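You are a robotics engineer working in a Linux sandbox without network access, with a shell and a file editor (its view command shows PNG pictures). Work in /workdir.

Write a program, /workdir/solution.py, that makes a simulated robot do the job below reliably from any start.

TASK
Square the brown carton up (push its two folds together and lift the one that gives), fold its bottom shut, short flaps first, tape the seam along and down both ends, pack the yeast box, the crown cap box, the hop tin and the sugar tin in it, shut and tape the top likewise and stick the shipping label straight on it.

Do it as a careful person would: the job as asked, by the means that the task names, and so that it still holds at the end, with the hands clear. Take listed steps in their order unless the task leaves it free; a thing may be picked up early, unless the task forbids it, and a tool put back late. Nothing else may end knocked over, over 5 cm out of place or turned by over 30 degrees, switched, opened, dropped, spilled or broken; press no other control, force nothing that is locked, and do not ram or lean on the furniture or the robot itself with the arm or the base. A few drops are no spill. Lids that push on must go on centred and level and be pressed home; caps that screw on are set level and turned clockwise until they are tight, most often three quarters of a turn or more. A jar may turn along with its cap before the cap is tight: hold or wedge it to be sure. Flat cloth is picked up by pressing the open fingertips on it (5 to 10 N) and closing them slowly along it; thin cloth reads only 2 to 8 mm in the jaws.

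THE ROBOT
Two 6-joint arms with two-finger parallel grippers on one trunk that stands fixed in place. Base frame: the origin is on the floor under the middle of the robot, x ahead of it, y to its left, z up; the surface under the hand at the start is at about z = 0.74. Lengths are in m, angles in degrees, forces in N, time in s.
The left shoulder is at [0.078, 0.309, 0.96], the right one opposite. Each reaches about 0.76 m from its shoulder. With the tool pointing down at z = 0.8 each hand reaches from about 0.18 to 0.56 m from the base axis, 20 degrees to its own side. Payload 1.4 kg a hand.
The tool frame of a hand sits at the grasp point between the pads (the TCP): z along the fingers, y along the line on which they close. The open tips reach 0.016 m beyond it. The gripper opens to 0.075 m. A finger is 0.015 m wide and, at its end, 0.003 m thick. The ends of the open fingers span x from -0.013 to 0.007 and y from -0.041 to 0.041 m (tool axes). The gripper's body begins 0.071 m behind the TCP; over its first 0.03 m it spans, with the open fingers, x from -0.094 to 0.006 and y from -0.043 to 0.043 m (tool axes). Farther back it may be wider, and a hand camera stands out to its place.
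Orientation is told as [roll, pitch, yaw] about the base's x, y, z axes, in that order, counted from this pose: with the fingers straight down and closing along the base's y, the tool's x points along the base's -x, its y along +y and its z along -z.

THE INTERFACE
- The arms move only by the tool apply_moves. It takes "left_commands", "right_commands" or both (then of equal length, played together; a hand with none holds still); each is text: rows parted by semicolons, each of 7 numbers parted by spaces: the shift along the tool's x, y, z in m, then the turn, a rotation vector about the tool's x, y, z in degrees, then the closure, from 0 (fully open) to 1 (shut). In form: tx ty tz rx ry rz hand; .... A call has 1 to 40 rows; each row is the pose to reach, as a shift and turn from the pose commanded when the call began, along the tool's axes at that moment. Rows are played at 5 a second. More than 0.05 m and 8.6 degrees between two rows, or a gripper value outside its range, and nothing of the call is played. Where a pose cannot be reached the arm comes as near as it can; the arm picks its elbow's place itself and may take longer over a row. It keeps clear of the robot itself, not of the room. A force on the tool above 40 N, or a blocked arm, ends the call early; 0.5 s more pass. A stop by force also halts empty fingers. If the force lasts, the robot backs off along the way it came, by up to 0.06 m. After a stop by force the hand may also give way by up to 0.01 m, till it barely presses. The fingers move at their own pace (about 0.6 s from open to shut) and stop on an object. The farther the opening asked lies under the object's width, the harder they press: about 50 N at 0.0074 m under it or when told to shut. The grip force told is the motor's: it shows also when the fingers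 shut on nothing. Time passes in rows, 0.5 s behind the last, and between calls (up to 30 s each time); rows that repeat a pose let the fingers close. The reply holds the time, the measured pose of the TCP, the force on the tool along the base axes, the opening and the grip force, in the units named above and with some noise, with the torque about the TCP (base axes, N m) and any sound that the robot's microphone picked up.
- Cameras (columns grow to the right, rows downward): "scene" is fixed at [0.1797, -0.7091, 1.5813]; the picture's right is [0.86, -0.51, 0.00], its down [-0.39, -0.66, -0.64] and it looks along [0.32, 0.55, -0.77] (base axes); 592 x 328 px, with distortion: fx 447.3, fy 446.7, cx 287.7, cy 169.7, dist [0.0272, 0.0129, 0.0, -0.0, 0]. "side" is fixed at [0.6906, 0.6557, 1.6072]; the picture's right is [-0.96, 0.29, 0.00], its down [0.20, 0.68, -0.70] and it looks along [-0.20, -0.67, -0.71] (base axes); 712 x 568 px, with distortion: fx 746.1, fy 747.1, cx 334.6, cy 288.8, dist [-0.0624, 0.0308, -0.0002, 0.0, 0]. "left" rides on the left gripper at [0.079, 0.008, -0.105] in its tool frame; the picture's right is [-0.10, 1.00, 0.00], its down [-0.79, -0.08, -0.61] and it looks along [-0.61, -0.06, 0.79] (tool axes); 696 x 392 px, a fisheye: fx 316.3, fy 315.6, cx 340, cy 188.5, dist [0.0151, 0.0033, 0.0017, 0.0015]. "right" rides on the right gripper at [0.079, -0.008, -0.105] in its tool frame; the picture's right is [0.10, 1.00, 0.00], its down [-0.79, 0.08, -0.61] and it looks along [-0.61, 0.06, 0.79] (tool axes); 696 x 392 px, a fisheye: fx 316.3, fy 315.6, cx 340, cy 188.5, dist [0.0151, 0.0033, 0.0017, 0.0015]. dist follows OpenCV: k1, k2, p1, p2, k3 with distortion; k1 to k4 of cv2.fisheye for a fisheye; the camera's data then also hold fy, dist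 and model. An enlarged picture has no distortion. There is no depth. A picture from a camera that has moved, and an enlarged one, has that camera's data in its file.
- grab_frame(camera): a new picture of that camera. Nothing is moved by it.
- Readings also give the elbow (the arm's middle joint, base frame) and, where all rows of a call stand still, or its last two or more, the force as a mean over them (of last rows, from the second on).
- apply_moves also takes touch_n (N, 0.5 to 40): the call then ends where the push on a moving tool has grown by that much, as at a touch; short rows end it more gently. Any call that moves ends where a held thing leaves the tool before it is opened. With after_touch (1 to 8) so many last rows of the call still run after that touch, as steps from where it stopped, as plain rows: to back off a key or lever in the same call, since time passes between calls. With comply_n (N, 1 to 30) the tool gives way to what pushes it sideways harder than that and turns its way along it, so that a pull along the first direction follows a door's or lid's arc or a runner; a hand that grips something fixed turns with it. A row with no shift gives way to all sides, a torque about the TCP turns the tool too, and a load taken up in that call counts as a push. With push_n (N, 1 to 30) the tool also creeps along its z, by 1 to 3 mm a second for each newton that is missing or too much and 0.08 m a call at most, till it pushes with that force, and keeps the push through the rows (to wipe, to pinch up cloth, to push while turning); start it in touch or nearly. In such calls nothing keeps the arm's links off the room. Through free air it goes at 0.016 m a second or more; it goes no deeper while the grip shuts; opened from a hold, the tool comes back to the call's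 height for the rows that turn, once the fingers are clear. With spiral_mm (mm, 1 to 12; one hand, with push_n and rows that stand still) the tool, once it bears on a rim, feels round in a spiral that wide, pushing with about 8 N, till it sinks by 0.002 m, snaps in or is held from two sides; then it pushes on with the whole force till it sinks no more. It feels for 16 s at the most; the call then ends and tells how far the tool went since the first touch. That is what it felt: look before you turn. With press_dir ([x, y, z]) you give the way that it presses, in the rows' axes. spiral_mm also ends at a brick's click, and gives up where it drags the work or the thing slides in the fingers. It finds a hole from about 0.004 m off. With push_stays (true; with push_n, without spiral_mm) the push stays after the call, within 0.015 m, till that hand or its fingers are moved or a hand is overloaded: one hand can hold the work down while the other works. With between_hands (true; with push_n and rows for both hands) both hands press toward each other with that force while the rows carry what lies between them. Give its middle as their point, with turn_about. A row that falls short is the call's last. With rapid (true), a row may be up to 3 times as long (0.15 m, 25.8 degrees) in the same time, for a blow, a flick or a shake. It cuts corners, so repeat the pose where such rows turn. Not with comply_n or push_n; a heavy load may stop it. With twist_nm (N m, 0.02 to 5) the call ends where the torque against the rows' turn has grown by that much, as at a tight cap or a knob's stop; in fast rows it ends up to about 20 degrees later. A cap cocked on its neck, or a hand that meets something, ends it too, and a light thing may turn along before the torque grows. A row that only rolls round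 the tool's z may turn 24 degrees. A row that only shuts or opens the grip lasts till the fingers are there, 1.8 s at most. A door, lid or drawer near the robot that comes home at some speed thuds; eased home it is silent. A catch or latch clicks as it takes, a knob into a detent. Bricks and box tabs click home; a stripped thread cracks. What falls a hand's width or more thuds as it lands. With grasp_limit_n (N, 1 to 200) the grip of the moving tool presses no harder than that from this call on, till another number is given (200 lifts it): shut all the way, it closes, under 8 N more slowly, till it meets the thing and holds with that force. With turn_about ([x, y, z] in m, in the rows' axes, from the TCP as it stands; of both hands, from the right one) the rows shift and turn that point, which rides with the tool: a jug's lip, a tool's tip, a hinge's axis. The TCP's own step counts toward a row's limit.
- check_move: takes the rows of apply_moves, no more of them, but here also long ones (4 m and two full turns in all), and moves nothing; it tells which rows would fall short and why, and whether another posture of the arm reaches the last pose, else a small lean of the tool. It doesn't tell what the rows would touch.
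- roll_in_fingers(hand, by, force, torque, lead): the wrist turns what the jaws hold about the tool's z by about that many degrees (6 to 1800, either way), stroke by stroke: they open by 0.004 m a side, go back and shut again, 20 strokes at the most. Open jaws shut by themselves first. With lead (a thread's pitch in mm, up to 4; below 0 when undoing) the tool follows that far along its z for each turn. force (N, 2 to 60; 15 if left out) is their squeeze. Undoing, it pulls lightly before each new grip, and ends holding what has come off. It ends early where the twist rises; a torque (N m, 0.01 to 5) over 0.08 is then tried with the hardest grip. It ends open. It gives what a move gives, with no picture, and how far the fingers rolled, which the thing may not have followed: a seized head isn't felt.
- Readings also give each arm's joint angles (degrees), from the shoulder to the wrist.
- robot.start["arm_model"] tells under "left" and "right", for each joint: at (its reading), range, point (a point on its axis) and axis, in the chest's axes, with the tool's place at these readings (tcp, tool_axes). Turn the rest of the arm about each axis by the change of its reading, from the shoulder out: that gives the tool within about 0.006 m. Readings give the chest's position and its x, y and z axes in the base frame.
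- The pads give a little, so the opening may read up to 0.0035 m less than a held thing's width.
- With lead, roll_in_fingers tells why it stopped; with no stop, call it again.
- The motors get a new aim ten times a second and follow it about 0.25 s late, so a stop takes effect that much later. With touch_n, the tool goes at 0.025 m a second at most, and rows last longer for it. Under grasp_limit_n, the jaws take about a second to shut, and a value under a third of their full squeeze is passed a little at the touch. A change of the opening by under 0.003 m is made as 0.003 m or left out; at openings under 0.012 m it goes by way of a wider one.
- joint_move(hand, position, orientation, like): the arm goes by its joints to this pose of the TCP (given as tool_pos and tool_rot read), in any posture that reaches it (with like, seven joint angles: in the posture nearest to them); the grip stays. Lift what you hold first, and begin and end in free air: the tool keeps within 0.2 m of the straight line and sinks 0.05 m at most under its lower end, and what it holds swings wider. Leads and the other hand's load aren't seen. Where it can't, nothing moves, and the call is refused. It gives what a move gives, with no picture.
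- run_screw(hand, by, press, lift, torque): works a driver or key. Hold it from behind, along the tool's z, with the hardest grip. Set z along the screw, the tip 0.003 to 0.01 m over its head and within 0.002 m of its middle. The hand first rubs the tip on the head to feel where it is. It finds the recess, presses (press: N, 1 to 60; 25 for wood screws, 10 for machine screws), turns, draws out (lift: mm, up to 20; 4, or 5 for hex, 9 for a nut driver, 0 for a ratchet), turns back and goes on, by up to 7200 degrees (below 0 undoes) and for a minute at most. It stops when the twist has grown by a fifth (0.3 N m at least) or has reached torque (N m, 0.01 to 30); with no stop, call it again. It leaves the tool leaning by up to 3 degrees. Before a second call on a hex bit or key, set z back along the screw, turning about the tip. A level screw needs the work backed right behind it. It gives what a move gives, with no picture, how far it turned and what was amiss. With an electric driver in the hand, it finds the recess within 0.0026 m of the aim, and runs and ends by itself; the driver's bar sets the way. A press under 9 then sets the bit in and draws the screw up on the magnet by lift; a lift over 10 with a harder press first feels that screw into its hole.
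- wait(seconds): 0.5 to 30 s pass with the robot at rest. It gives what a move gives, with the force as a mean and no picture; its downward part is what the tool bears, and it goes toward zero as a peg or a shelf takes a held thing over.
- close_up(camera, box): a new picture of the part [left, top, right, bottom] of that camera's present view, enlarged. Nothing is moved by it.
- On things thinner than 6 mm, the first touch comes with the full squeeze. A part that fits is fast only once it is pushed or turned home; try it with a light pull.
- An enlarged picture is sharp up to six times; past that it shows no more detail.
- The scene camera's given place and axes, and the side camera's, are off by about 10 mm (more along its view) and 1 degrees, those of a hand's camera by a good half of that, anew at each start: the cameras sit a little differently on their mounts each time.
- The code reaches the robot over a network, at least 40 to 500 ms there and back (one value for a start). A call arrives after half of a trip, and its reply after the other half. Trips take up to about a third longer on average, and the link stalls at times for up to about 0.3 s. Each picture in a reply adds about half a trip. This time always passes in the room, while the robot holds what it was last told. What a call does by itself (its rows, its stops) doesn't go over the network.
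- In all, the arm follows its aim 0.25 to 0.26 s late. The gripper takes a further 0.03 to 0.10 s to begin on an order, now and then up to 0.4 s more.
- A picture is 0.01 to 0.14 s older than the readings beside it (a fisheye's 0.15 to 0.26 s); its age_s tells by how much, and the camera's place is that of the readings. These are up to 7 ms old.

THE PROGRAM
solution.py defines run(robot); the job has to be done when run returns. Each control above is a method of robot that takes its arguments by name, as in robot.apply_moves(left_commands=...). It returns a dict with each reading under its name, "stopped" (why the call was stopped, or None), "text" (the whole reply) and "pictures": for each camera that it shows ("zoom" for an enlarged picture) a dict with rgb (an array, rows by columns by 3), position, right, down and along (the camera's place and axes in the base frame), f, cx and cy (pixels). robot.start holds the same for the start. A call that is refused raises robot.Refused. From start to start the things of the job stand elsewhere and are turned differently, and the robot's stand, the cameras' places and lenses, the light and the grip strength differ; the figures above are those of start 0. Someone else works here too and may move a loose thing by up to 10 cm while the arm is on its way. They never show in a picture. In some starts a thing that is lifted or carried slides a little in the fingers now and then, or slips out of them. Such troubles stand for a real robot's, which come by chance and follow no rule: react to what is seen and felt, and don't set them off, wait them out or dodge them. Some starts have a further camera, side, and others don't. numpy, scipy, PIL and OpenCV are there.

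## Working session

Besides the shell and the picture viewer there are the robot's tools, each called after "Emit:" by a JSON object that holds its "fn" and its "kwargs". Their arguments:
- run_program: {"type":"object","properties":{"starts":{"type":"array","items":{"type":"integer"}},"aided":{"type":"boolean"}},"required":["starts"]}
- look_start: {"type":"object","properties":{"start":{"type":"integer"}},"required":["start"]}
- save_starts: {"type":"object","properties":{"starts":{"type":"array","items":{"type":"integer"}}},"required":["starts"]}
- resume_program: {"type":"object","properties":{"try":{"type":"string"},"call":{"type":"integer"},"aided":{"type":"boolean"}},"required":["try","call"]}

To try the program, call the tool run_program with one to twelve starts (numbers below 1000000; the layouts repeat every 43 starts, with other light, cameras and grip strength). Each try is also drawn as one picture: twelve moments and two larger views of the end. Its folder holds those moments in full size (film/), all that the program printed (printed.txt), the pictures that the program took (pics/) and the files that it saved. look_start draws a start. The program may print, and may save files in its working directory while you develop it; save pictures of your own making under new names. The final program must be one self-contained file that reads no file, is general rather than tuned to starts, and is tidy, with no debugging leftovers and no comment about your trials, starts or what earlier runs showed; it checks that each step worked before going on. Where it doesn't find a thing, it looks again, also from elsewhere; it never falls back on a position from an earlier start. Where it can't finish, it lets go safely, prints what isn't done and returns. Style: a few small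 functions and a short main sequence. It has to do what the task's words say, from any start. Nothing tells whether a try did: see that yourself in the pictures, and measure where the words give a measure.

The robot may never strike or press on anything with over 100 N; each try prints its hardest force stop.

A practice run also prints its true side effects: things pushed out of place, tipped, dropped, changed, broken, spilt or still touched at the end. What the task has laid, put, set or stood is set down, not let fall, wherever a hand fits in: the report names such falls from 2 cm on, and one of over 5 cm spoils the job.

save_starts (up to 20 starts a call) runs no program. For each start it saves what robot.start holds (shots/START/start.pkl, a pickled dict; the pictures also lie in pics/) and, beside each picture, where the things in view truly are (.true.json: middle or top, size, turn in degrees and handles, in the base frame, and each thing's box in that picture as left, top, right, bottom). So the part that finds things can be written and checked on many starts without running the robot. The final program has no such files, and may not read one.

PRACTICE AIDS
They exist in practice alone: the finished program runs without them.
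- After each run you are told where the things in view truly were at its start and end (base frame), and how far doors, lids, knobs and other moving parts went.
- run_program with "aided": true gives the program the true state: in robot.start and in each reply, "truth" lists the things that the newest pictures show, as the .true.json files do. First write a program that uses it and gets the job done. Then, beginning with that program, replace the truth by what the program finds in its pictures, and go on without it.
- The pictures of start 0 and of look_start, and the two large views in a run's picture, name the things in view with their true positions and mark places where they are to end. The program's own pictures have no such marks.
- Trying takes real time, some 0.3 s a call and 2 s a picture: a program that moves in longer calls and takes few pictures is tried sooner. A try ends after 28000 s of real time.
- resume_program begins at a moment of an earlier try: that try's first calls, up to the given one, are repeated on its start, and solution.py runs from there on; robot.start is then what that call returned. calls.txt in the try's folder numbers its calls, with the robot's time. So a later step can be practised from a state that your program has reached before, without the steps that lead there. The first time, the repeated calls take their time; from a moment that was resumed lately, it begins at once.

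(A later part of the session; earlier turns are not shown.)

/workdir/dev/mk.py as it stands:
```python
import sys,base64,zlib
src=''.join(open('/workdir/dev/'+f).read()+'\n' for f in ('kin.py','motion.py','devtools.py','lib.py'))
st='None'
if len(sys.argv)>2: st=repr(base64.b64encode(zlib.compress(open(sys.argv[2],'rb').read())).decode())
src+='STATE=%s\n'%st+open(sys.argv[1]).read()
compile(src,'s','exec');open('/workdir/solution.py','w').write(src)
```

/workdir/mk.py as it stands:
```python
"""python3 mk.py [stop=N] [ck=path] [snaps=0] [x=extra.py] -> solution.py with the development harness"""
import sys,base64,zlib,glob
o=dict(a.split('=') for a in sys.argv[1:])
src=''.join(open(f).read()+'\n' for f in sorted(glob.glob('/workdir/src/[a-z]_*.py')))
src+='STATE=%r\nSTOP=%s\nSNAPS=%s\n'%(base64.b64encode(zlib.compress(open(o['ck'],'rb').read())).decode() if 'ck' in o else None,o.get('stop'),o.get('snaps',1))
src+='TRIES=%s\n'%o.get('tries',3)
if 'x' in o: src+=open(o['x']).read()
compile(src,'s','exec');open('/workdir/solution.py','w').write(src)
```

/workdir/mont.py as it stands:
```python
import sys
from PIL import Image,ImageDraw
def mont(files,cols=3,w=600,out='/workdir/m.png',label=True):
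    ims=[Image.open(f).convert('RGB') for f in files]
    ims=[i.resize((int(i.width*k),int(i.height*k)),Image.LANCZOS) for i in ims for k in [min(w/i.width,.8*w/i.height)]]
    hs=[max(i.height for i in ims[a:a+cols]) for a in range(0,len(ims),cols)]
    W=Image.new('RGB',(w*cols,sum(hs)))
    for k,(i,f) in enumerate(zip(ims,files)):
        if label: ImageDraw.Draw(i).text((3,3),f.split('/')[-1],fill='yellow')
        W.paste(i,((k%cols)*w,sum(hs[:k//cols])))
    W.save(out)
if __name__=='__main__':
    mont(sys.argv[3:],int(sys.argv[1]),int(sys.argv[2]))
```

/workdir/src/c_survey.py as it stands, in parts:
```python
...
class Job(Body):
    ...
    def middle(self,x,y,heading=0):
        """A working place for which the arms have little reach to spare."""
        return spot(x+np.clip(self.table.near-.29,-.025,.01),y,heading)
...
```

View /workdir/m.png

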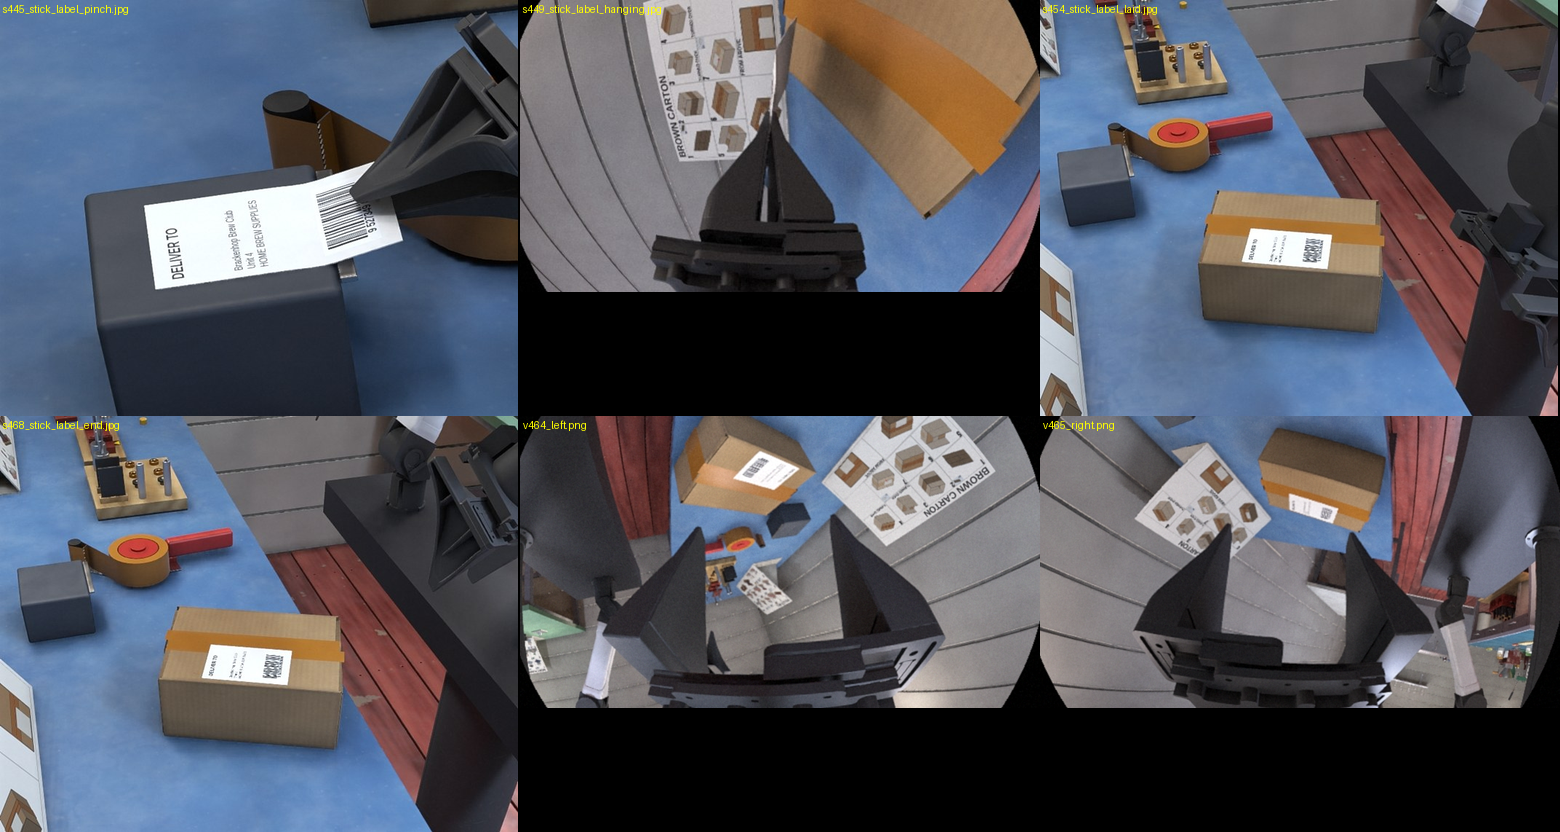

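```bash
cd /workdir; python3 - <<'E'
from PIL import Image
import glob
im=Image.open('runs/068_start12/film.png');print(im.size);print(glob.glob('runs/068_start12/film/*'))
W,H=im.size
im.crop((0,H//2,W,H)).resize((1500,int(1500*(H-H//2)/W))).save('m.png')
E
ls runs | head -30; ls pics | head
```

```text
(1280, 1000)
['runs/068_start12/film/04_774s.png', 'runs/068_start12/film/07_829s.png', 'runs/068_start12/film/03_734s.png', 'runs/068_start12/film/02_692s.png', 'runs/068_start12/film/11_881s.png', 'runs/068_start12/film/00_654s.png', 'runs/068_start12/film/06_816s.png', 'runs/068_start12/film/08_873s.png', 'runs/068_start12/film/05_816s.png', 'runs/068_start12/film/09_879s.png', 'runs/068_start12/film/01_692s.png', 'runs/068_start12/film/10_879s.png']
004_start3
005_start15
005_start27
005_start29
006_start8
007_start8
008_start8
009_start8
010_start8
011_start38
012_start5
013_start38
014_start5
015_start5
016_start5
017_start5
018_start5
019_start5
020_start5
021_start5
022_start5
023_start12
024_start12
025_start12
026_start12
027_start12
028_start12
029_start12
030_start12
031_start12
```

View /workdir/m.png

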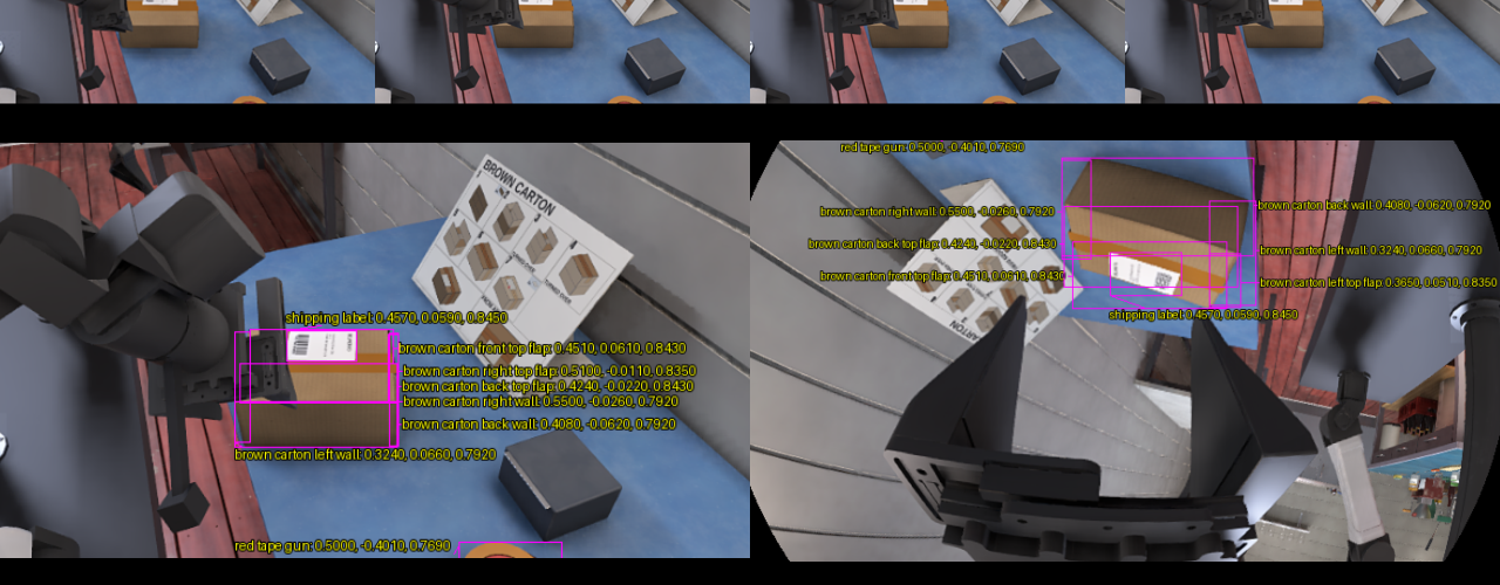

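```bash
cd /workdir; python3 - <<'E'
from PIL import Image
im=Image.open('runs/068_start12/film/11_881s.png');print(im.size)
E
ls runs/004_start3 runs/004_start3/pics runs/005_start15/pics runs/006_start8/pics | head -70 | tr '\n' ' '; cat runs/004_start3/solution.py | head -30
```

```text
(640, 400)
runs/004_start3: calls.txt film film.png pics printed.txt solution.py z0.png z1.png z2.png  runs/004_start3/pics: 000_left.json 000_left.png 000_right.json 000_right.png 000_scene.json 000_scene.png 000_side.json 000_side.png 001_zoom.json 001_zoom.png 002_zoom.json 002_zoom.png 003_zoom.json 003_zoom.png  runs/005_start15/pics: 000_left.json 000_left.png 000_right.json 000_right.png 000_scene.json 000_scene.png 000_side.json 000_side.png 001_zoom.json 001_zoom.png 002_zoom.json 002_zoom.png 003_zoom.json 003_zoom.png 004_zoom.json 004_zoom.png 005_zoom.json 005_zoom.png 006_zoom.json 006_zoom.png 007_zoom.json 007_zoom.png  runs/006_start8/pics: 000_left.json 000_left.png 000_right.json 000_right.png 000_scene.json 000_scene.png 000_side.json 000_side.png 006_right.json 006_right.png from PIL import Image
def run(robot):
    print([ (t['name'],{k:v for k,v in t.items() if k not in('name','box')}) for t in robot.start['truth']] if isinstance(robot.start.get('truth'),list) else robot.start.get('truth'))
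    print(dir(robot))
    for n,(cam,b) in enumerate([('side',[340,10,640,360]),('side',[380,330,640,540]),('side',[100,230,450,540])]):
        r=robot.close_up(camera=cam,box=b)
        Image.fromarray(r['pictures']['zoom']['rgb']).save(f'z{n}.png')
        print(r['text'])
```

```bash
cd /workdir; python3 mont.py 4 380 runs/005_start15/pics/00[1-7]_zoom.png runs/005_start27/pics/00[1-7]_zoom.png runs/005_start29/pics/00[1-2]_zoom.png
```

```text
(no output)
```

View /workdir/m.png

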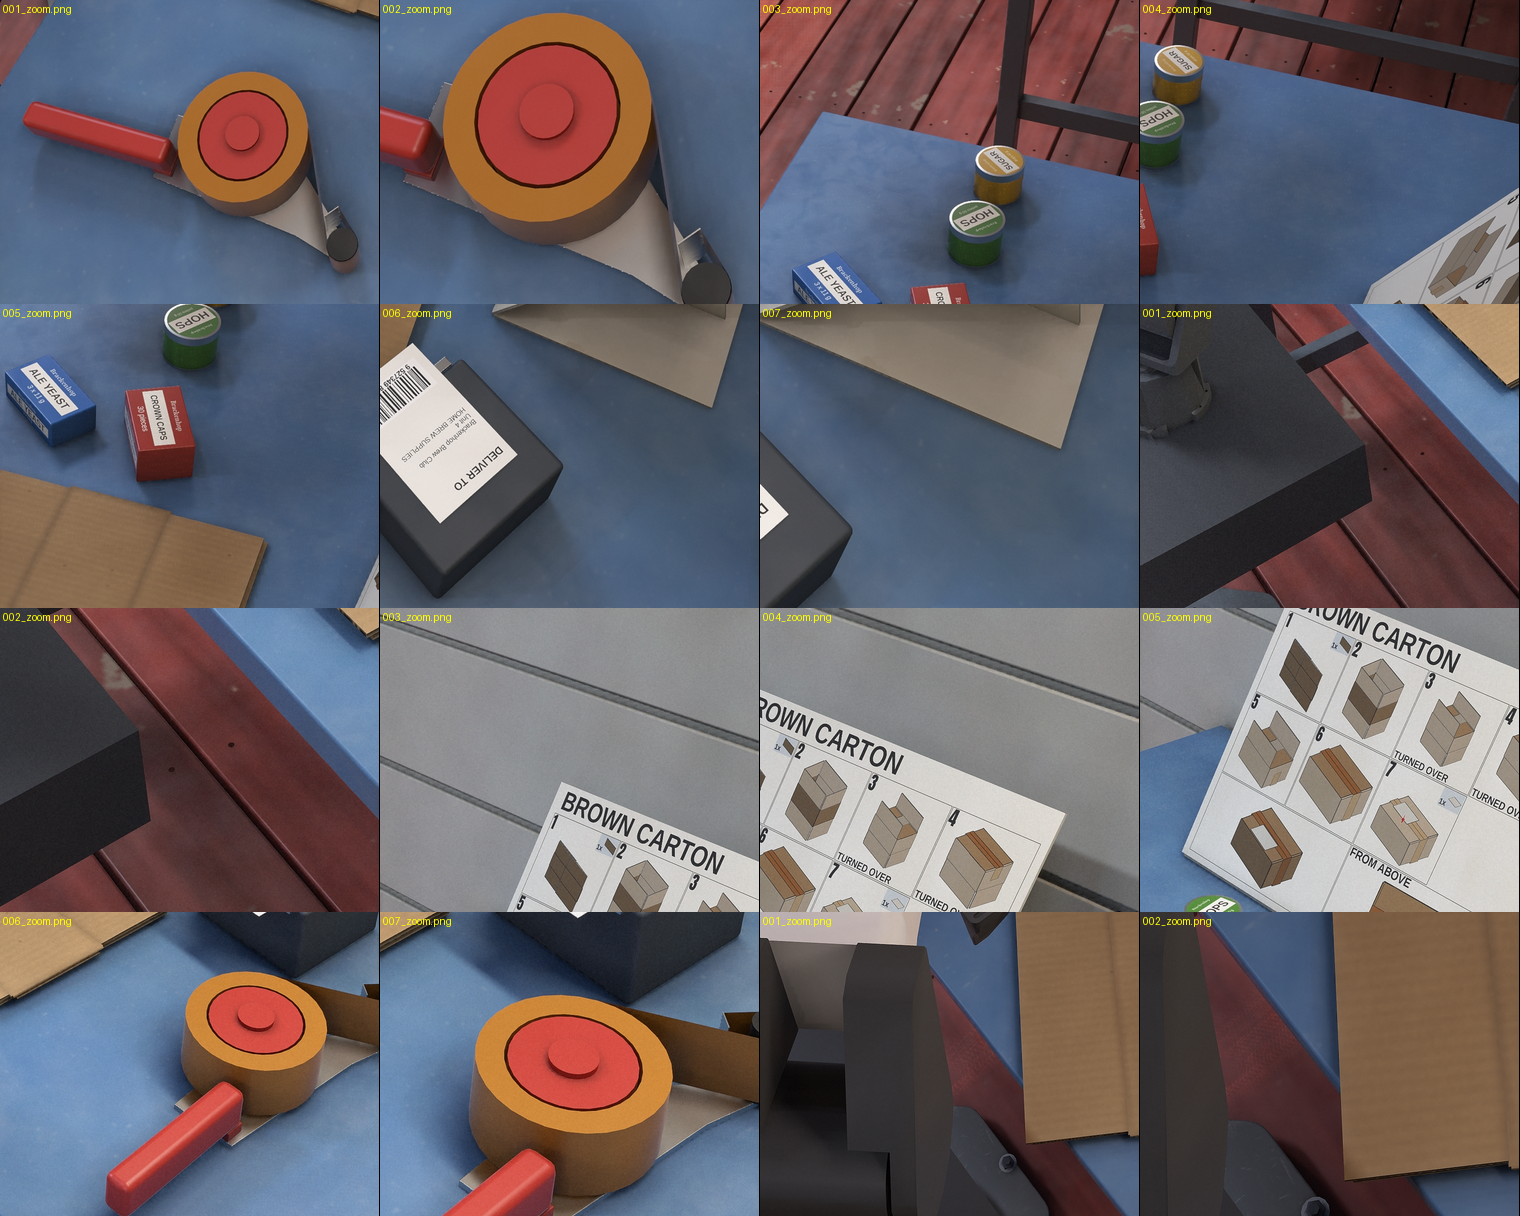

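```bash
cd /workdir
python3 mk.py
```

```text
(no output)
```

Emit:
{"fn": "run_program", "kwargs": {"starts": [71,85,46,43,56,63,75,78], "aided": true}}

```text
start 71: the program ran to its end; ended at 879 s after 505 calls; force stops 0; side effects: none; picture: runs/069_start71/film.png
truly, at the start (base frame, m): brown carton middle [0.497, -0.087, 0.742], turned -100.0 degrees; yeast box middle [0.725, 0.022, 0.755], turned -97.0 degrees; brown carton inside top [0.453, -0.079, 0.828], turned -100.0 degrees; crown cap box middle [0.435, 0.313, 0.76], turned 45.0 degrees; hop tin middle [0.461, 0.122, 0.76], turned -89.0 degrees; sugar tin middle [0.575, 0.268, 0.759], turned 26.0 degrees; shipping label middle [0.671, -0.38, 0.815], turned -112.0 degrees; brown carton right bottom flap middle [0.372, -0.273, 0.745], turned to -0.0 degrees (shut 90.0, open 0.0); brown carton back bottom flap middle [0.374, -0.238, 0.752], turned to 0.0 degrees (shut 90.0, open 0.0); brown carton back wall middle [0.467, -0.255, 0.752], turned to 178.0 degrees (shut 90.0, open 0.0); red tape gun middle [0.549, -0.548, 0.769], turned 5.0 degrees; brown carton right top flap middle [0.549, -0.305, 0.745], turned to -0.0 degrees (shut 90.0, open 0.0); spacer tube middle [0.48, -0.795, 0.805], turned -90.0 degrees
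truly, at the end (base frame, m): brown carton middle [0.447, 0.103, 0.792], turned -17.0 degrees; yeast box middle [0.422, -0.018, 0.761], turned 164.0 degrees; brown carton inside top [0.422, 0.02, 0.748], turned -17.0 degrees; crown cap box middle [0.437, 0.043, 0.765], turned -16.0 degrees; hop tin middle [0.419, -0.019, 0.795], turned -104.0 degrees; sugar tin middle [0.435, 0.044, 0.804], turned 10.0 degrees; shipping label middle [0.434, 0.056, 0.845], turned -106.0 degrees; brown carton left top flap middle [0.35, 0.043, 0.835], turned to 95.5 degrees (shut 90.0, open 0.0); brown carton front top flap middle [0.434, 0.062, 0.843], turned to 90.4 degrees (shut 90.0, open 0.0); brown carton left wall middle [0.308, 0.054, 0.792], turned to 87.7 degrees (shut 90.0, open 0.0); brown carton back top flap middle [0.415, -0.024, 0.843], turned to 90.2 degrees (shut 90.0, open 0.0); brown carton back wall middle [0.403, -0.065, 0.792], turned to 92.3 degrees (shut 90.0, open 0.0); brown carton left bottom flap middle [0.35, 0.043, 0.745], turned to 89.8 degrees (shut 90.0, open 0.0); brown carton right top flap middle [0.5, -0.005, 0.836], turned to 94.6 degrees (shut 90.0, open 0.0); brown carton front bottom flap middle [0.434, 0.062, 0.742], turned to 90.0 degrees (shut 90.0, open 0.0); brown carton back bottom flap middle [0.415, -0.024, 0.742], turned to 90.0 degrees (shut 90.0, open 0.0)
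truly, parts that move: brown carton right bottom flap turns from 90 (shut) to 0 (open) degrees: -0 at the start, -8.7 to 157.5 on the way, 89.8 at the end; brown carton back bottom flap turns from 90 (shut) to 0 (open) degrees: 0 at the start, -36.2 to 90.4 on the way, 90 at the end; brown carton back wall turns from 90 (shut) to 0 (open) degrees: 178 at the start, 45 to 178 on the way, 92.3 at the end; brown carton right top flap turns from 90 (shut) to 0 (open) degrees: -0 at the start, -1 to 156 on the way, 94.6 at the end; brown carton front bottom flap turns from 90 (shut) to 0 (open) degrees: 0 at the start, -30.3 to 90.4 on the way, 90 at the end; brown carton back top flap turns from 90 (shut) to 0 (open) degrees: 0 at the start, -33.3 to 90.4 on the way, 90.2 at the end; brown carton left bottom flap turns from 90 (shut) to 0 (open) degrees: 0 at the start, -5.2 to 157.3 on the way, 89.8 at the end; brown carton left wall turns from 90 (shut) to 0 (open) degrees: 2 at the start, 1.9 to 135 on the way, 87.7 at the end

start 85: the program ran to its end; ended at 842 s after 496 calls; force stops 0; side effects: kit carton back top is still touched; kit carton front top is still touched; picture: runs/069_start85/film.png
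truly, at the start (base frame, m): brown carton middle [0.382, -0.098, 0.742], turned -97.0 degrees; yeast box middle [0.434, 0.106, 0.755], turned 161.0 degrees; brown carton inside top [0.338, -0.092, 0.828], turned -97.0 degrees; crown cap box middle [0.314, 0.169, 0.76], turned -39.0 degrees; hop tin middle [0.61, -0.149, 0.76], turned -78.0 degrees; sugar tin middle [0.556, 0.09, 0.759], turned 133.0 degrees; shipping label middle [0.69, -0.413, 0.815], turned -69.0 degrees; brown carton back wall middle [0.363, -0.266, 0.752], turned to 178.0 degrees (shut 90.0, open 0.0); brown carton back bottom flap middle [0.27, -0.256, 0.752], turned to 0.0 degrees (shut 90.0, open 0.0); brown carton left wall middle [0.386, -0.063, 0.749], turned to 2.0 degrees (shut 90.0, open 0.0); brown carton front bottom flap middle [0.289, -0.087, 0.742], turned to 0.0 degrees (shut 90.0, open 0.0); brown carton right wall middle [0.359, -0.301, 0.745], turned to 2.0 degrees (shut 90.0, open 0.0); brown carton left bottom flap middle [0.297, -0.052, 0.749], turned to 0.0 degrees (shut 90.0, open 0.0); brown carton back top flap middle [0.456, -0.277, 0.752], turned to 0.0 degrees (shut 90.0, open 0.0); brown carton front top flap middle [0.475, -0.108, 0.742], turned to 0.0 degrees (shut 90.0, open 0.0); brown carton right bottom flap middle [0.269, -0.291, 0.745], turned to -0.0 degrees (shut 90.0, open 0.0)
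truly, at the end (base frame, m): brown carton middle [0.432, 0.109, 0.792], turned -17.0 degrees; yeast box middle [0.406, -0.01, 0.762], turned 163.0 degrees; brown carton inside top [0.407, 0.026, 0.748], turned -17.0 degrees; crown cap box middle [0.422, 0.054, 0.767], turned -17.0 degrees; hop tin middle [0.402, -0.003, 0.797], turned -95.0 degrees; sugar tin middle [0.423, 0.054, 0.806], turned 70.0 degrees; shipping label middle [0.69, -0.413, 0.815], turned -69.0 degrees; brown carton left top flap middle [0.335, 0.05, 0.835], turned to 95.2 degrees (shut 90.0, open 0.0); brown carton left wall middle [0.293, 0.061, 0.792], turned to 87.7 degrees (shut 90.0, open 0.0); red tape gun middle [0.408, -0.476, 0.769], turned 43.0 degrees; brown carton front top flap middle [0.42, 0.068, 0.843], turned to 90.3 degrees (shut 90.0, open 0.0); brown carton left bottom flap middle [0.335, 0.05, 0.745], turned to 89.8 degrees (shut 90.0, open 0.0); brown carton back top flap middle [0.4, -0.017, 0.842], turned to 90.6 degrees (shut 90.0, open 0.0); brown carton front bottom flap middle [0.42, 0.068, 0.742], turned to 90.0 degrees (shut 90.0, open 0.0); brown carton back wall middle [0.387, -0.059, 0.792], turned to 92.3 degrees (shut 90.0, open 0.0); brown carton back bottom flap middle [0.4, -0.017, 0.742], turned to 90.0 degrees (shut 90.0, open 0.0)
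truly, parts that move: brown carton back wall turns from 90 (shut) to 0 (open) degrees: 178 at the start, 56.2 to 178 on the way, 92.3 at the end; brown carton back bottom flap turns from 90 (shut) to 0 (open) degrees: 0 at the start, -36.5 to 90.4 on the way, 90 at the end; brown carton left wall turns from 90 (shut) to 0 (open) degrees: 2 at the start, 1.9 to 123.8 on the way, 87.7 at the end; brown carton front bottom flap turns from 90 (shut) to 0 (open) degrees: 0 at the start, -34.7 to 90.4 on the way, 90 at the end; brown carton right wall turns from 90 (shut) to 0 (open) degrees: 2 at the start, 2 to 123.8 on the way, 87.7 at the end; brown carton left bottom flap turns from 90 (shut) to 0 (open) degrees: 0 at the start, -4.3 to 156.7 on the way, 89.8 at the end; brown carton back top flap turns from 90 (shut) to 0 (open) degrees: 0 at the start, -30.8 to 90.6 on the way, 90.6 at the end; brown carton front top flap turns from 90 (shut) to 0 (open) degrees: 0 at the start, -42 to 90.4 on the way, 90.3 at the end

start 46: the program ran to its end; ended at 24 s after 25 calls; force stops 0; side effects: none; picture: runs/069_start46/film.png
truly, at the start (base frame, m): brown carton middle [0.33, 0.075, 0.742], turned -90.0 degrees; yeast box middle [0.226, 0.296, 0.755], turned 98.0 degrees; brown carton inside top [0.285, 0.075, 0.828], turned -90.0 degrees; crown cap box middle [0.295, 0.454, 0.76], turned -67.0 degrees; hop tin middle [0.445, 0.276, 0.76], turned 141.0 degrees; sugar tin middle [0.546, 0.201, 0.759], turned -51.0 degrees; shipping label middle [0.515, -0.28, 0.815], turned -90.0 degrees; brown carton back bottom flap middle [0.236, -0.095, 0.752], turned to 0.0 degrees (shut 90.0, open 0.0); brown carton back wall middle [0.33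, -0.095, 0.752], turned to 178.0 degrees (shut 90.0, open 0.0); brown carton front bottom flap middle [0.236, 0.075, 0.742], turned to 0.0 degrees (shut 90.0, open 0.0); brown carton left bottom flap middle [0.24, 0.11, 0.749], turned to 0.0 degrees (shut 90.0, open 0.0); brown carton left wall middle [0.33, 0.11, 0.749], turned to 2.0 degrees (shut 90.0, open 0.0); brown carton back top flap middle [0.424, -0.095, 0.752], turned to 0.0 degrees (shut 90.0, open 0.0); brown carton front top flap middle [0.424, 0.075, 0.742], turned to 0.0 degrees (shut 90.0, open 0.0); brown carton left top flap middle [0.42, 0.11, 0.749], turned to 0.0 degrees (shut 90.0, open 0.0); label feeder middle [0.541, -0.28, 0.777], turned -90.0 degrees
truly, at the end (base frame, m): brown carton middle [0.33, 0.075, 0.742], turned -90.0 degrees; yeast box middle [0.226, 0.296, 0.755], turned 98.0 degrees; brown carton inside top [0.285, 0.075, 0.828], turned -90.0 degrees; crown cap box middle [0.295, 0.454, 0.76], turned -67.0 degrees; hop tin middle [0.445, 0.276, 0.76], turned 141.0 degrees; sugar tin middle [0.546, 0.201, 0.759], turned -51.0 degrees; shipping label middle [0.515, -0.28, 0.815], turned -90.0 degrees; brown carton back bottom flap middle [0.236, -0.095, 0.752], turned to 0.0 degrees (shut 90.0, open 0.0); brown carton left bottom flap middle [0.24, 0.11, 0.749], turned to 0.0 degrees (shut 90.0, open 0.0); brown carton right bottom flap middle [0.24, -0.13, 0.745], turned to -0.0 degrees (shut 90.0, open 0.0); brown carton left wall middle [0.33, 0.11, 0.749], turned to 2.0 degrees (shut 90.0, open 0.0); brown carton back wall middle [0.33, -0.095, 0.752], turned to 178.0 degrees (shut 90.0, open 0.0); brown carton right wall middle [0.33, -0.13, 0.745], turned to 2.0 degrees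 (shut 90.0, open 0.0); brown carton front bottom flap middle [0.236, 0.075, 0.742], turned to 0.0 degrees (shut 90.0, open 0.0); brown carton left top flap middle [0.42, 0.11, 0.749], turned to 0.0 degrees (shut 90.0, open 0.0); brown carton back top flap middle [0.424, -0.095, 0.752], turned to 0.0 degrees (shut 90.0, open 0.0)
truly, parts that move: brown carton back bottom flap turns from 90 (shut) to 0 (open) degrees: 0 at the start, 0 to 0 on the way, 0 at the end; brown carton back wall turns from 90 (shut) to 0 (open) degrees: 178 at the start, 178 to 178 on the way, 178 at the end; brown carton front bottom flap turns from 90 (shut) to 0 (open) degrees: 0 at the start, 0 to 0 on the way, 0 at the end; brown carton left bottom flap turns from 90 (shut) to 0 (open) degrees: 0 at the start, 0 to 0 on the way, 0 at the end; brown carton left wall turns from 90 (shut) to 0 (open) degrees: 2 at the start, 2 to 2 on the way, 2 at the end; brown carton back top flap turns from 90 (shut) to 0 (open) degrees: 0 at the start, 0 to 0 on the way, 0 at the end; brown carton front top flap turns from 90 (shut) to 0 (open) degrees: 0 at the start, 0 to 0 on the way, 0 at the end; brown carton left top flap turns from 90 (shut) to 0 (open) degrees: 0 at the start, 0 to 0 on the way, 0 at the end

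start 43: the program ran to its end; ended at 941 s after 500 calls; force stops 0; side effects: none; picture: runs/069_start43/film.png
truly, at the start (base frame, m): brown carton middle [0.428, -0.136, 0.742], turned -75.0 degrees; yeast box middle [0.403, 0.096, 0.755], turned 109.0 degrees; brown carton inside top [0.385, -0.147, 0.828], turned -75.0 degrees; crown cap box middle [0.374, 0.231, 0.76], turned 2.0 degrees; hop tin middle [0.513, 0.078, 0.76], turned -151.0 degrees; sugar tin middle [0.54, 0.176, 0.759], turned 166.0 degrees; shipping label middle [0.676, -0.417, 0.815], turned -71.0 degrees; brown carton left bottom flap middle [0.332, -0.125, 0.749], turned to 0.0 degrees (shut 90.0, open 0.0); brown carton front bottom flap middle [0.337, -0.16, 0.742], turned to 0.0 degrees (shut 90.0, open 0.0); brown carton left wall middle [0.419, -0.102, 0.749], turned to 2.0 degrees (shut 90.0, open 0.0); brown carton back bottom flap middle [0.38, -0.324, 0.752], turned to 0.0 degrees (shut 90.0, open 0.0); brown carton back wall middle [0.471, -0.3, 0.752], turned to 178.0 degrees (shut 90.0, open 0.0); brown carton left top flap middle [0.506, -0.079, 0.749], turned to 0.0 degrees (shut 90.0, open 0.0); brown carton front top flap middle [0.519, -0.112, 0.742], turned to 0.0 degrees (shut 90.0, open 0.0); brown carton back top flap middle [0.562, -0.276, 0.752], turned to 0.0 degrees (shut 90.0, open 0.0); leaflet middle [0.72, -0.079, 0.873], turned -91.0 degrees
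truly, at the end (base frame, m): brown carton middle [0.424, 0.11, 0.792], turned -16.0 degrees; yeast box middle [0.402, -0.01, 0.761], turned 165.0 degrees; brown carton inside top [0.4, 0.026, 0.748], turned -16.0 degrees; crown cap box middle [0.415, 0.053, 0.765], turned -15.0 degrees; hop tin middle [0.395, -0.006, 0.795], turned -166.0 degrees; sugar tin middle [0.414, 0.056, 0.804], turned 155.0 degrees; shipping label middle [0.428, 0.069, 0.845], turned -106.0 degrees; brown carton left top flap middle [0.328, 0.048, 0.835], turned to 95.3 degrees (shut 90.0, open 0.0); brown carton front top flap middle [0.412, 0.068, 0.843], turned to 90.4 degrees (shut 90.0, open 0.0); brown carton left wall middle [0.286, 0.058, 0.792], turned to 87.7 degrees (shut 90.0, open 0.0); brown carton back top flap middle [0.395, -0.017, 0.843], turned to 90.2 degrees (shut 90.0, open 0.0); brown carton back wall middle [0.383, -0.059, 0.792], turned to 92.3 degrees (shut 90.0, open 0.0); brown carton left bottom flap middle [0.328, 0.048, 0.747], turned to 91.6 degrees (shut 90.0, open 0.0); brown carton right top flap middle [0.479, 0.003, 0.835], turned to 95.6 degrees (shut 90.0, open 0.0); brown carton front bottom flap middle [0.412, 0.068, 0.742], turned to 90.0 degrees (shut 90.0, open 0.0); brown carton back bottom flap middle [0.395, -0.017, 0.742], turned to 90.0 degrees (shut 90.0, open 0.0)
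truly, parts that move: brown carton left bottom flap turns from 90 (shut) to 0 (open) degrees: 0 at the start, -5.6 to 157.8 on the way, 91.6 at the end; brown carton front bottom flap turns from 90 (shut) to 0 (open) degrees: 0 at the start, -32.7 to 90.4 on the way, 90 at the end; brown carton left wall turns from 90 (shut) to 0 (open) degrees: 2 at the start, 2 to 134.8 on the way, 87.7 at the end; brown carton back bottom flap turns from 90 (shut) to 0 (open) degrees: 0 at the start, -44.5 to 90.4 on the way, 90 at the end; brown carton back wall turns from 90 (shut) to 0 (open) degrees: 178 at the start, 45.2 to 178 on the way, 92.3 at the end; brown carton left top flap turns from 90 (shut) to 0 (open) degrees: 0 at the start, -0.3 to 157.2 on the way, 95.3 at the end; brown carton front top flap turns from 90 (shut) to 0 (open) degrees: 0 at the start, -37.4 to 90.4 on the way, 90.4 at the end; brown carton back top flap turns from 90 (shut) to 0 (open) degrees: 0 at the start, -32.6 to 90.4 on the way, 90.2 at the end

start 56: the program ran to its end; ended at 427 s after 256 calls; force stops 1, the hardest at 40 N; side effects: kit carton back bottom is still touched; kit carton front bottom is still touched; picture: runs/069_start56/film.png
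truly, at the start (base frame, m): brown carton middle [0.331, 0.02, 0.742], turned -84.0 degrees; yeast box middle [0.364, 0.245, 0.755], turned -73.0 degrees; brown carton inside top [0.287, 0.016, 0.828], turned -84.0 degrees; crown cap box middle [0.248, 0.277, 0.76], turned 23.0 degrees; hop tin middle [0.505, 0.185, 0.76], turned 43.0 degrees; sugar tin middle [0.537, 0.02, 0.759], turned 124.0 degrees; shipping label middle [0.548, -0.447, 0.815], turned -88.0 degrees; brown carton left wall middle [0.327, 0.055, 0.749], turned to 2.0 degrees (shut 90.0, open 0.0); brown carton left top flap middle [0.417, 0.065, 0.749], turned to 0.0 degrees (shut 90.0, open 0.0); brown carton back bottom flap middle [0.256, -0.158, 0.752], turned to 0.0 degrees (shut 90.0, open 0.0); brown carton front top flap middle [0.424, 0.03, 0.742], turned to 0.0 degrees (shut 90.0, open 0.0); brown carton back wall middle [0.349, -0.149, 0.752], turned to 178.0 degrees (shut 90.0, open 0.0); brown carton left bottom flap middle [0.238, 0.046, 0.749], turned to 0.0 degrees (shut 90.0, open 0.0); brown carton front bottom flap middle [0.238, 0.01, 0.742], turned to 0.0 degrees (shut 90.0, open 0.0); brown carton right bottom flap middle [0.263, -0.193, 0.745], turned to -0.0 degrees (shut 90.0, open 0.0); brown carton right wall middle [0.353, -0.184, 0.745], turned to 2.0 degrees (shut 90.0, open 0.0)
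truly, at the end (base frame, m): brown carton middle [0.374, -0.058, 0.876], turned -16.0 degrees; yeast box middle [0.34, 0.366, 0.755], turned -1.0 degrees; brown carton inside top [0.398, 0.025, 0.921], turned -16.0 degrees; crown cap box middle [0.248, 0.277, 0.76], turned 23.0 degrees; hop tin middle [0.446, 0.367, 0.76], turned 44.0 degrees; sugar tin middle [0.354, 0.288, 0.759], turned -146.0 degrees; shipping label middle [0.548, -0.447, 0.815], turned -88.0 degrees; brown carton left bottom flap middle [0.325, 0.044, 0.919], turned to 95.0 degrees (shut 90.0, open 0.0); brown carton left wall middle [0.284, 0.057, 0.876], turned to 87.8 degrees (shut 90.0, open 0.0); red tape gun middle [0.384, -0.412, 0.769], turned 58.0 degrees; brown carton back bottom flap middle [0.416, 0.065, 0.927], turned to 90.4 degrees (shut 90.0, open 0.0); brown carton front bottom flap middle [0.386, -0.017, 0.927], turned to 90.4 degrees (shut 90.0, open 0.0); brown carton back wall middle [0.427, 0.107, 0.876], turned to 92.2 degrees (shut 90.0, open 0.0); brown carton left top flap middle [0.283, 0.057, 0.786], turned to -0.9 degrees (shut 90.0, open 0.0); brown carton right bottom flap middle [0.477, 0.004, 0.919], turned to 95.1 degrees (shut 90.0, open 0.0); brown carton back top flap middle [0.427, 0.107, 0.783], turned to -0.1 degrees (shut 90.0, open 0.0)
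truly, parts that move: brown carton left wall turns from 90 (shut) to 0 (open) degrees: 2 at the start, 2 to 125.9 on the way, 87.8 at the end; brown carton left top flap turns from 90 (shut) to 0 (open) degrees: 0 at the start, -1.1 to 0 on the way, -0.9 at the end; brown carton back bottom flap turns from 90 (shut) to 0 (open) degrees: 0 at the start, -32.6 to 90.4 on the way, 90.4 at the end; brown carton front top flap turns from 90 (shut) to 0 (open) degrees: 0 at the start, -0.4 to 3.1 on the way, 3.1 at the end; brown carton back wall turns from 90 (shut) to 0 (open) degrees: 178 at the start, 54.1 to 178 on the way, 92.2 at the end; brown carton left bottom flap turns from 90 (shut) to 0 (open) degrees: 0 at the start, -5.9 to 156.6 on the way, 95 at the end; brown carton front bottom flap turns from 90 (shut) to 0 (open) degrees: 0 at the start, -32.8 to 90.4 on the way, 90.4 at the end; brown carton right bottom flap turns from 90 (shut) to 0 (open) degrees: -0 at the start, -6.9 to 156.8 on the way, 95.1 at the end

start 63: the program ran to its end; ended at 765 s after 452 calls; force stops 0; side effects: kit carton back top is still touched; kit carton front top is still touched; picture: runs/069_start63/film.png
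truly, at the start (base frame, m): brown carton middle [0.451, 0.017, 0.742], turned -79.0 degrees; yeast box middle [0.433, 0.234, 0.755], turned 27.0 degrees; brown carton inside top [0.407, 0.008, 0.828], turned -79.0 degrees; crown cap box middle [0.385, 0.377, 0.76], turned 149.0 degrees; hop tin middle [0.674, 0.158, 0.76], turned -53.0 degrees; sugar tin middle [0.535, 0.261, 0.759], turned -153.0 degrees; shipping label middle [0.717, -0.359, 0.815], turned -53.0 degrees; brown carton front bottom flap middle [0.359, -0.002, 0.742], turned to 0.0 degrees (shut 90.0, open 0.0); brown carton left bottom flap middle [0.355, 0.034, 0.749], turned to 0.0 degrees (shut 90.0, open 0.0); brown carton back bottom flap middle [0.392, -0.168, 0.752], turned to 0.0 degrees (shut 90.0, open 0.0); brown carton right bottom flap middle [0.403, -0.202, 0.745], turned to -0.0 degrees (shut 90.0, open 0.0); brown carton left wall middle [0.444, 0.051, 0.749], turned to 2.0 degrees (shut 90.0, open 0.0); brown carton back wall middle [0.484, -0.15, 0.752], turned to 178.0 degrees (shut 90.0, open 0.0); brown carton right wall middle [0.491, -0.184, 0.745], turned to 2.0 degrees (shut 90.0, open 0.0); brown carton left top flap middle [0.532, 0.069, 0.749], turned to 0.0 degrees (shut 90.0, open 0.0); brown carton front top flap middle [0.543, 0.035, 0.742], turned to 0.0 degrees (shut 90.0, open 0.0)
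truly, at the end (base frame, m): brown carton middle [0.44, 0.076, 0.792], turned -31.0 degrees; yeast box middle [0.385, -0.033, 0.762], turned -31.0 degrees; brown carton inside top [0.395, 0.001, 0.748], turned -31.0 degrees; crown cap box middle [0.416, 0.023, 0.765], turned 150.0 degrees; hop tin middle [0.379, -0.028, 0.797], turned -100.0 degrees; sugar tin middle [0.416, 0.024, 0.804], turned 176.0 degrees; shipping label middle [0.717, -0.359, 0.815], turned -53.0 degrees; brown carton left top flap middle [0.331, 0.041, 0.835], turned to 95.0 degrees (shut 90.0, open 0.0); brown carton left wall middle [0.293, 0.061, 0.792], turned to 87.8 degrees (shut 90.0, open 0.0); red tape gun middle [0.422, -0.408, 0.769], turned 49.0 degrees; brown carton front top flap middle [0.418, 0.038, 0.846], turned to 86.5 degrees (shut 90.0, open 0.0); brown carton back top flap middle [0.379, -0.04, 0.845], turned to 87.7 degrees (shut 90.0, open 0.0); brown carton left bottom flap middle [0.331, 0.04, 0.745], turned to 89.8 degrees (shut 90.0, open 0.0); brown carton front bottom flap middle [0.418, 0.038, 0.742], turned to 90.0 degrees (shut 90.0, open 0.0); brown carton back wall middle [0.357, -0.077, 0.792], turned to 92.2 degrees (shut 90.0, open 0.0); brown carton back bottom flap middle [0.379, -0.04, 0.742], turned to 90.0 degrees (shut 90.0, open 0.0)
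truly, parts that move: brown carton front bottom flap turns from 90 (shut) to 0 (open) degrees: 0 at the start, -28.2 to 90.4 on the way, 90 at the end; brown carton left bottom flap turns from 90 (shut) to 0 (open) degrees: 0 at the start, -5 to 157.6 on the way, 89.8 at the end; brown carton back bottom flap turns from 90 (shut) to 0 (open) degrees: 0 at the start, -34.7 to 90.4 on the way, 90 at the end; brown carton right bottom flap turns from 90 (shut) to 0 (open) degrees: -0 at the start, -4.6 to 157.4 on the way, 89.9 at the end; brown carton left wall turns from 90 (shut) to 0 (open) degrees: 2 at the start, 2 to 135 on the way, 87.8 at the end; brown carton back wall turns from 90 (shut) to 0 (open) degrees: 178 at the start, 45 to 178 on the way, 92.2 at the end; brown carton right wall turns from 90 (shut) to 0 (open) degrees: 2 at the start, 2 to 135 on the way, 87.8 at the end; brown carton left top flap turns from 90 (shut) to 0 (open) degrees: 0 at the start, 0 to 156.8 on the way, 95 at the end

start 75: the program ran to its end; ended at 241 s after 147 calls; force stops 0; side effects: kit carton right bottom is still touched; kit carton front bottom is still touched; picture: runs/069_start75/film.png
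truly, at the start (base frame, m): brown carton middle [0.332, 0.025, 0.742], turned -70.0 degrees; yeast box middle [0.443, 0.306, 0.755], turned -57.0 degrees; brown carton inside top [0.29, 0.009, 0.828], turned -70.0 degrees; crown cap box middle [0.305, 0.427, 0.76], turned -23.0 degrees; hop tin middle [0.565, 0.089, 0.76], turned 115.0 degrees; sugar tin middle [0.524, 0.178, 0.759], turned -61.0 degrees; shipping label middle [0.642, -0.249, 0.815], turned -117.0 degrees; brown carton front bottom flap middle [0.244, -0.008, 0.742], turned to 0.0 degrees (shut 90.0, open 0.0); brown carton left bottom flap middle [0.235, 0.026, 0.749], turned to 0.0 degrees (shut 90.0, open 0.0); brown carton left wall middle [0.32, 0.058, 0.749], turned to 2.0 degrees (shut 90.0, open 0.0); brown carton back bottom flap middle [0.303, -0.167, 0.752], turned to 0.0 degrees (shut 90.0, open 0.0); brown carton back wall middle [0.391, -0.135, 0.752], turned to 178.0 degrees (shut 90.0, open 0.0); brown carton right bottom flap middle [0.319, -0.199, 0.745], turned to -0.0 degrees (shut 90.0, open 0.0); brown carton front top flap middle [0.42, 0.057, 0.742], turned to 0.0 degrees (shut 90.0, open 0.0); brown carton left top flap middle [0.404, 0.089, 0.749], turned to 0.0 degrees (shut 90.0, open 0.0); brown carton right wall middle [0.404, -0.168, 0.745], turned to 2.0 degrees (shut 90.0, open 0.0)
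truly, at the end (base frame, m): brown carton middle [0.414, 0.321, 0.877], turned -67.0 degrees; yeast box middle [0.605, 0.396, 0.755], turned -57.0 degrees; brown carton inside top [0.494, 0.355, 0.921], turned -67.0 degrees; crown cap box middle [0.306, 0.431, 0.76], turned -18.0 degrees; hop tin middle [0.419, 0.382, 0.76], turned -137.0 degrees; sugar tin middle [0.394, 0.469, 0.759], turned -29.0 degrees; shipping label middle [0.642, -0.249, 0.815], turned -117.0 degrees; brown carton front bottom flap middle [0.414, 0.321, 0.97], turned to -0.5 degrees (shut 90.0, open 0.0); brown carton right bottom flap middle [0.546, 0.234, 0.966], turned to 1.7 degrees (shut 90.0, open 0.0); brown carton right wall middle [0.546, 0.232, 0.877], turned to 82.1 degrees (shut 90.0, open 0.0); brown carton left bottom flap middle [0.449, 0.457, 0.966], turned to -1.0 degrees (shut 90.0, open 0.0); brown carton back bottom flap middle [0.581, 0.368, 0.97], turned to 1.2 degrees (shut 90.0, open 0.0); brown carton back wall middle [0.581, 0.368, 0.876], turned to 97.9 degrees (shut 90.0, open 0.0); brown carton left wall middle [0.45, 0.456, 0.877], turned to 82.1 degrees (shut 90.0, open 0.0); brown carton right top flap middle [0.546, 0.232, 0.787], turned to -1.1 degrees (shut 90.0, open 0.0); brown carton front top flap middle [0.414, 0.321, 0.783], turned to -0.2 degrees (shut 90.0, open 0.0)
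truly, parts that move: brown carton front bottom flap turns from 90 (shut) to 0 (open) degrees: 0 at the start, -2.3 to 4.3 on the way, -0.5 at the end; brown carton left bottom flap turns from 90 (shut) to 0 (open) degrees: 0 at the start, -5.7 to 1 on the way, -1 at the end; brown carton left wall turns from 90 (shut) to 0 (open) degrees: 2 at the start, 2 to 133.3 on the way, 82.1 at the end; brown carton back bottom flap turns from 90 (shut) to 0 (open) degrees: 0 at the start, -1.2 to 3.4 on the way, 1.2 at the end; brown carton back wall turns from 90 (shut) to 0 (open) degrees: 178 at the start, 46.7 to 178 on the way, 97.9 at the end; brown carton right bottom flap turns from 90 (shut) to 0 (open) degrees: -0 at the start, -7.4 to 7.5 on the way, 1.7 at the end; brown carton front top flap turns from 90 (shut) to 0 (open) degrees: 0 at the start, -1.7 to 1.3 on the way, -0.2 at the end; brown carton left top flap turns from 90 (shut) to 0 (open) degrees: 0 at the start, -1.1 to 0.2 on the way, -0 at the end

start 78: the program ran to its end; ended at 906 s after 481 calls; force stops 0; side effects: none; picture: runs/069_start78/film.png
truly, at the start (base frame, m): brown carton middle [0.51, -0.013, 0.742], turned -83.0 degrees; yeast box middle [0.55, 0.319, 0.755], turned 87.0 degrees; brown carton inside top [0.466, -0.018, 0.828], turned -83.0 degrees; crown cap box middle [0.364, 0.33, 0.76], turned 66.0 degrees; hop tin middle [0.675, 0.014, 0.76], turned -61.0 degrees; sugar tin middle [0.479, 0.215, 0.759], turned -100.0 degrees; shipping label middle [0.682, -0.348, 0.815], turned -102.0 degrees; brown carton back bottom flap middle [0.437, -0.193, 0.752], turned to 0.0 degrees (shut 90.0, open 0.0); brown carton front bottom flap middle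 [0.417, -0.024, 0.742], turned to 0.0 degrees (shut 90.0, open 0.0); brown carton left bottom flap middle [0.417, 0.011, 0.749], turned to 0.0 degrees (shut 90.0, open 0.0); brown carton right bottom flap middle [0.445, -0.227, 0.745], turned to -0.0 degrees (shut 90.0, open 0.0); brown carton left wall middle [0.506, 0.022, 0.749], turned to 2.0 degrees (shut 90.0, open 0.0); brown carton back wall middle [0.53, -0.182, 0.752], turned to 178.0 degrees (shut 90.0, open 0.0); brown carton right wall middle [0.534, -0.217, 0.745], turned to 2.0 degrees (shut 90.0, open 0.0); brown carton left top flap middle [0.596, 0.032, 0.749], turned to 0.0 degrees (shut 90.0, open 0.0); brown carton front top flap middle [0.604, -0.002, 0.742], turned to 0.0 degrees (shut 90.0, open 0.0)
truly, at the end (base frame, m): brown carton middle [0.442, 0.103, 0.792], turned -16.0 degrees; yeast box middle [0.42, -0.016, 0.761], turned 164.0 degrees; brown carton inside top [0.418, 0.02, 0.748], turned -16.0 degrees; crown cap box middle [0.432, 0.045, 0.765], turned -16.0 degrees; hop tin middle [0.408, -0.012, 0.795], turned -74.0 degrees; sugar tin middle [0.43, 0.046, 0.804], turned -115.0 degrees; shipping label middle [0.436, 0.057, 0.845], turned -107.0 degrees; brown carton left top flap middle [0.346, 0.042, 0.835], turned to 95.5 degrees (shut 90.0, open 0.0); brown carton front top flap middle [0.43, 0.062, 0.843], turned to 90.4 degrees (shut 90.0, open 0.0); brown carton back top flap middle [0.412, -0.024, 0.843], turned to 90.2 degrees (shut 90.0, open 0.0); brown carton left wall middle [0.304, 0.052, 0.792], turned to 87.7 degrees (shut 90.0, open 0.0); brown carton back wall middle [0.401, -0.065, 0.792], turned to 92.3 degrees (shut 90.0, open 0.0); brown carton left bottom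 flap middle [0.346, 0.042, 0.746], turned to 91.0 degrees (shut 90.0, open 0.0); brown carton right top flap middle [0.497, -0.004, 0.835], turned to 95.1 degrees (shut 90.0, open 0.0); brown carton front bottom flap middle [0.43, 0.062, 0.742], turned to 90.0 degrees (shut 90.0, open 0.0); brown carton back bottom flap middle [0.412, -0.024, 0.742], turned to 90.0 degrees (shut 90.0, open 0.0)
truly, parts that move: brown carton back bottom flap turns from 90 (shut) to 0 (open) degrees: 0 at the start, -43.6 to 90.4 on the way, 90 at the end; brown carton front bottom flap turns from 90 (shut) to 0 (open) degrees: 0 at the start, -33 to 90.4 on the way, 90 at the end; brown carton left bottom flap turns from 90 (shut) to 0 (open) degrees: 0 at the start, -4.8 to 156.9 on the way, 91 at the end; brown carton right bottom flap turns from 90 (shut) to 0 (open) degrees: -0 at the start, -5.4 to 157.7 on the way, 89.8 at the end; brown carton left wall turns from 90 (shut) to 0 (open) degrees: 2 at the start, 1.9 to 131.3 on the way, 87.7 at the end; brown carton back wall turns from 90 (shut) to 0 (open) degrees: 178 at the start, 48.7 to 178 on the way, 92.3 at the end; brown carton right wall turns from 90 (shut) to 0 (open) degrees: 2 at the start, 2 to 131.3 on the way, 87.7 at the end; brown carton left top flap turns from 90 (shut) to 0 (open) degrees: 0 at the start, 0 to 157.6 on the way, 95.5 at the end
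```

```bash
cd /workdir; for d in runs/069_*; do echo "== $d"; grep -E 'TROUBLE|GAVE|CRASH|DONE|Error' $d/log.txt | cut -c1-200; done
```

```text
== runs/069_start43
[191 364s] TROUBLE stopped in row 8 (right hand): the held thing left the tool; the commanded pose is now the measured one
[500 940s] DONE
== runs/069_start46
[25 23s] CRASH Traceback (most recent call last):
ValueError: attempt to get argmax of an empty sequence
== runs/069_start56
[212 376s] TROUBLE row 1 steps farther than a row can; nothing moved
[216 382s] TROUBLE stopped in row 1 (right hand): the force on the tool passed its limit at 40 N (the readings are from after the stop); the commanded pose is now the measured one
[253 425s] TROUBLE the tape gun was not found again
[254 425s] GAVE UP tape_seam
== runs/069_start63
[411 711s] TROUBLE the tape did not stick to the far end
[419 721s] TROUBLE the tape gun was not found again
[450 765s] TROUBLE stopped in row 7 (right hand): the held thing left the tool; the commanded pose is now the measured one
[451 765s] GAVE UP tape_seam
== runs/069_start71
[505 879s] DONE
== runs/069_start75
[98 183s] TROUBLE stopped in row 13 (left hand): the arm was blocked (arm near the other arm); the commanded pose is now the measured one
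[122 199s] TROUBLE the carton was not found again
[145 240s] TROUBLE a long flap was missed
[146 240s] GAVE UP square_up
== runs/069_start78
[481 905s] DONE
== runs/069_start85
[430 758s] TROUBLE the tape did not stick to the seam
[464 805s] TROUBLE the tape gun was not found again
[494 840s] TROUBLE the tape gun was not found again
[495 840s] GAVE UP tape_seam
```

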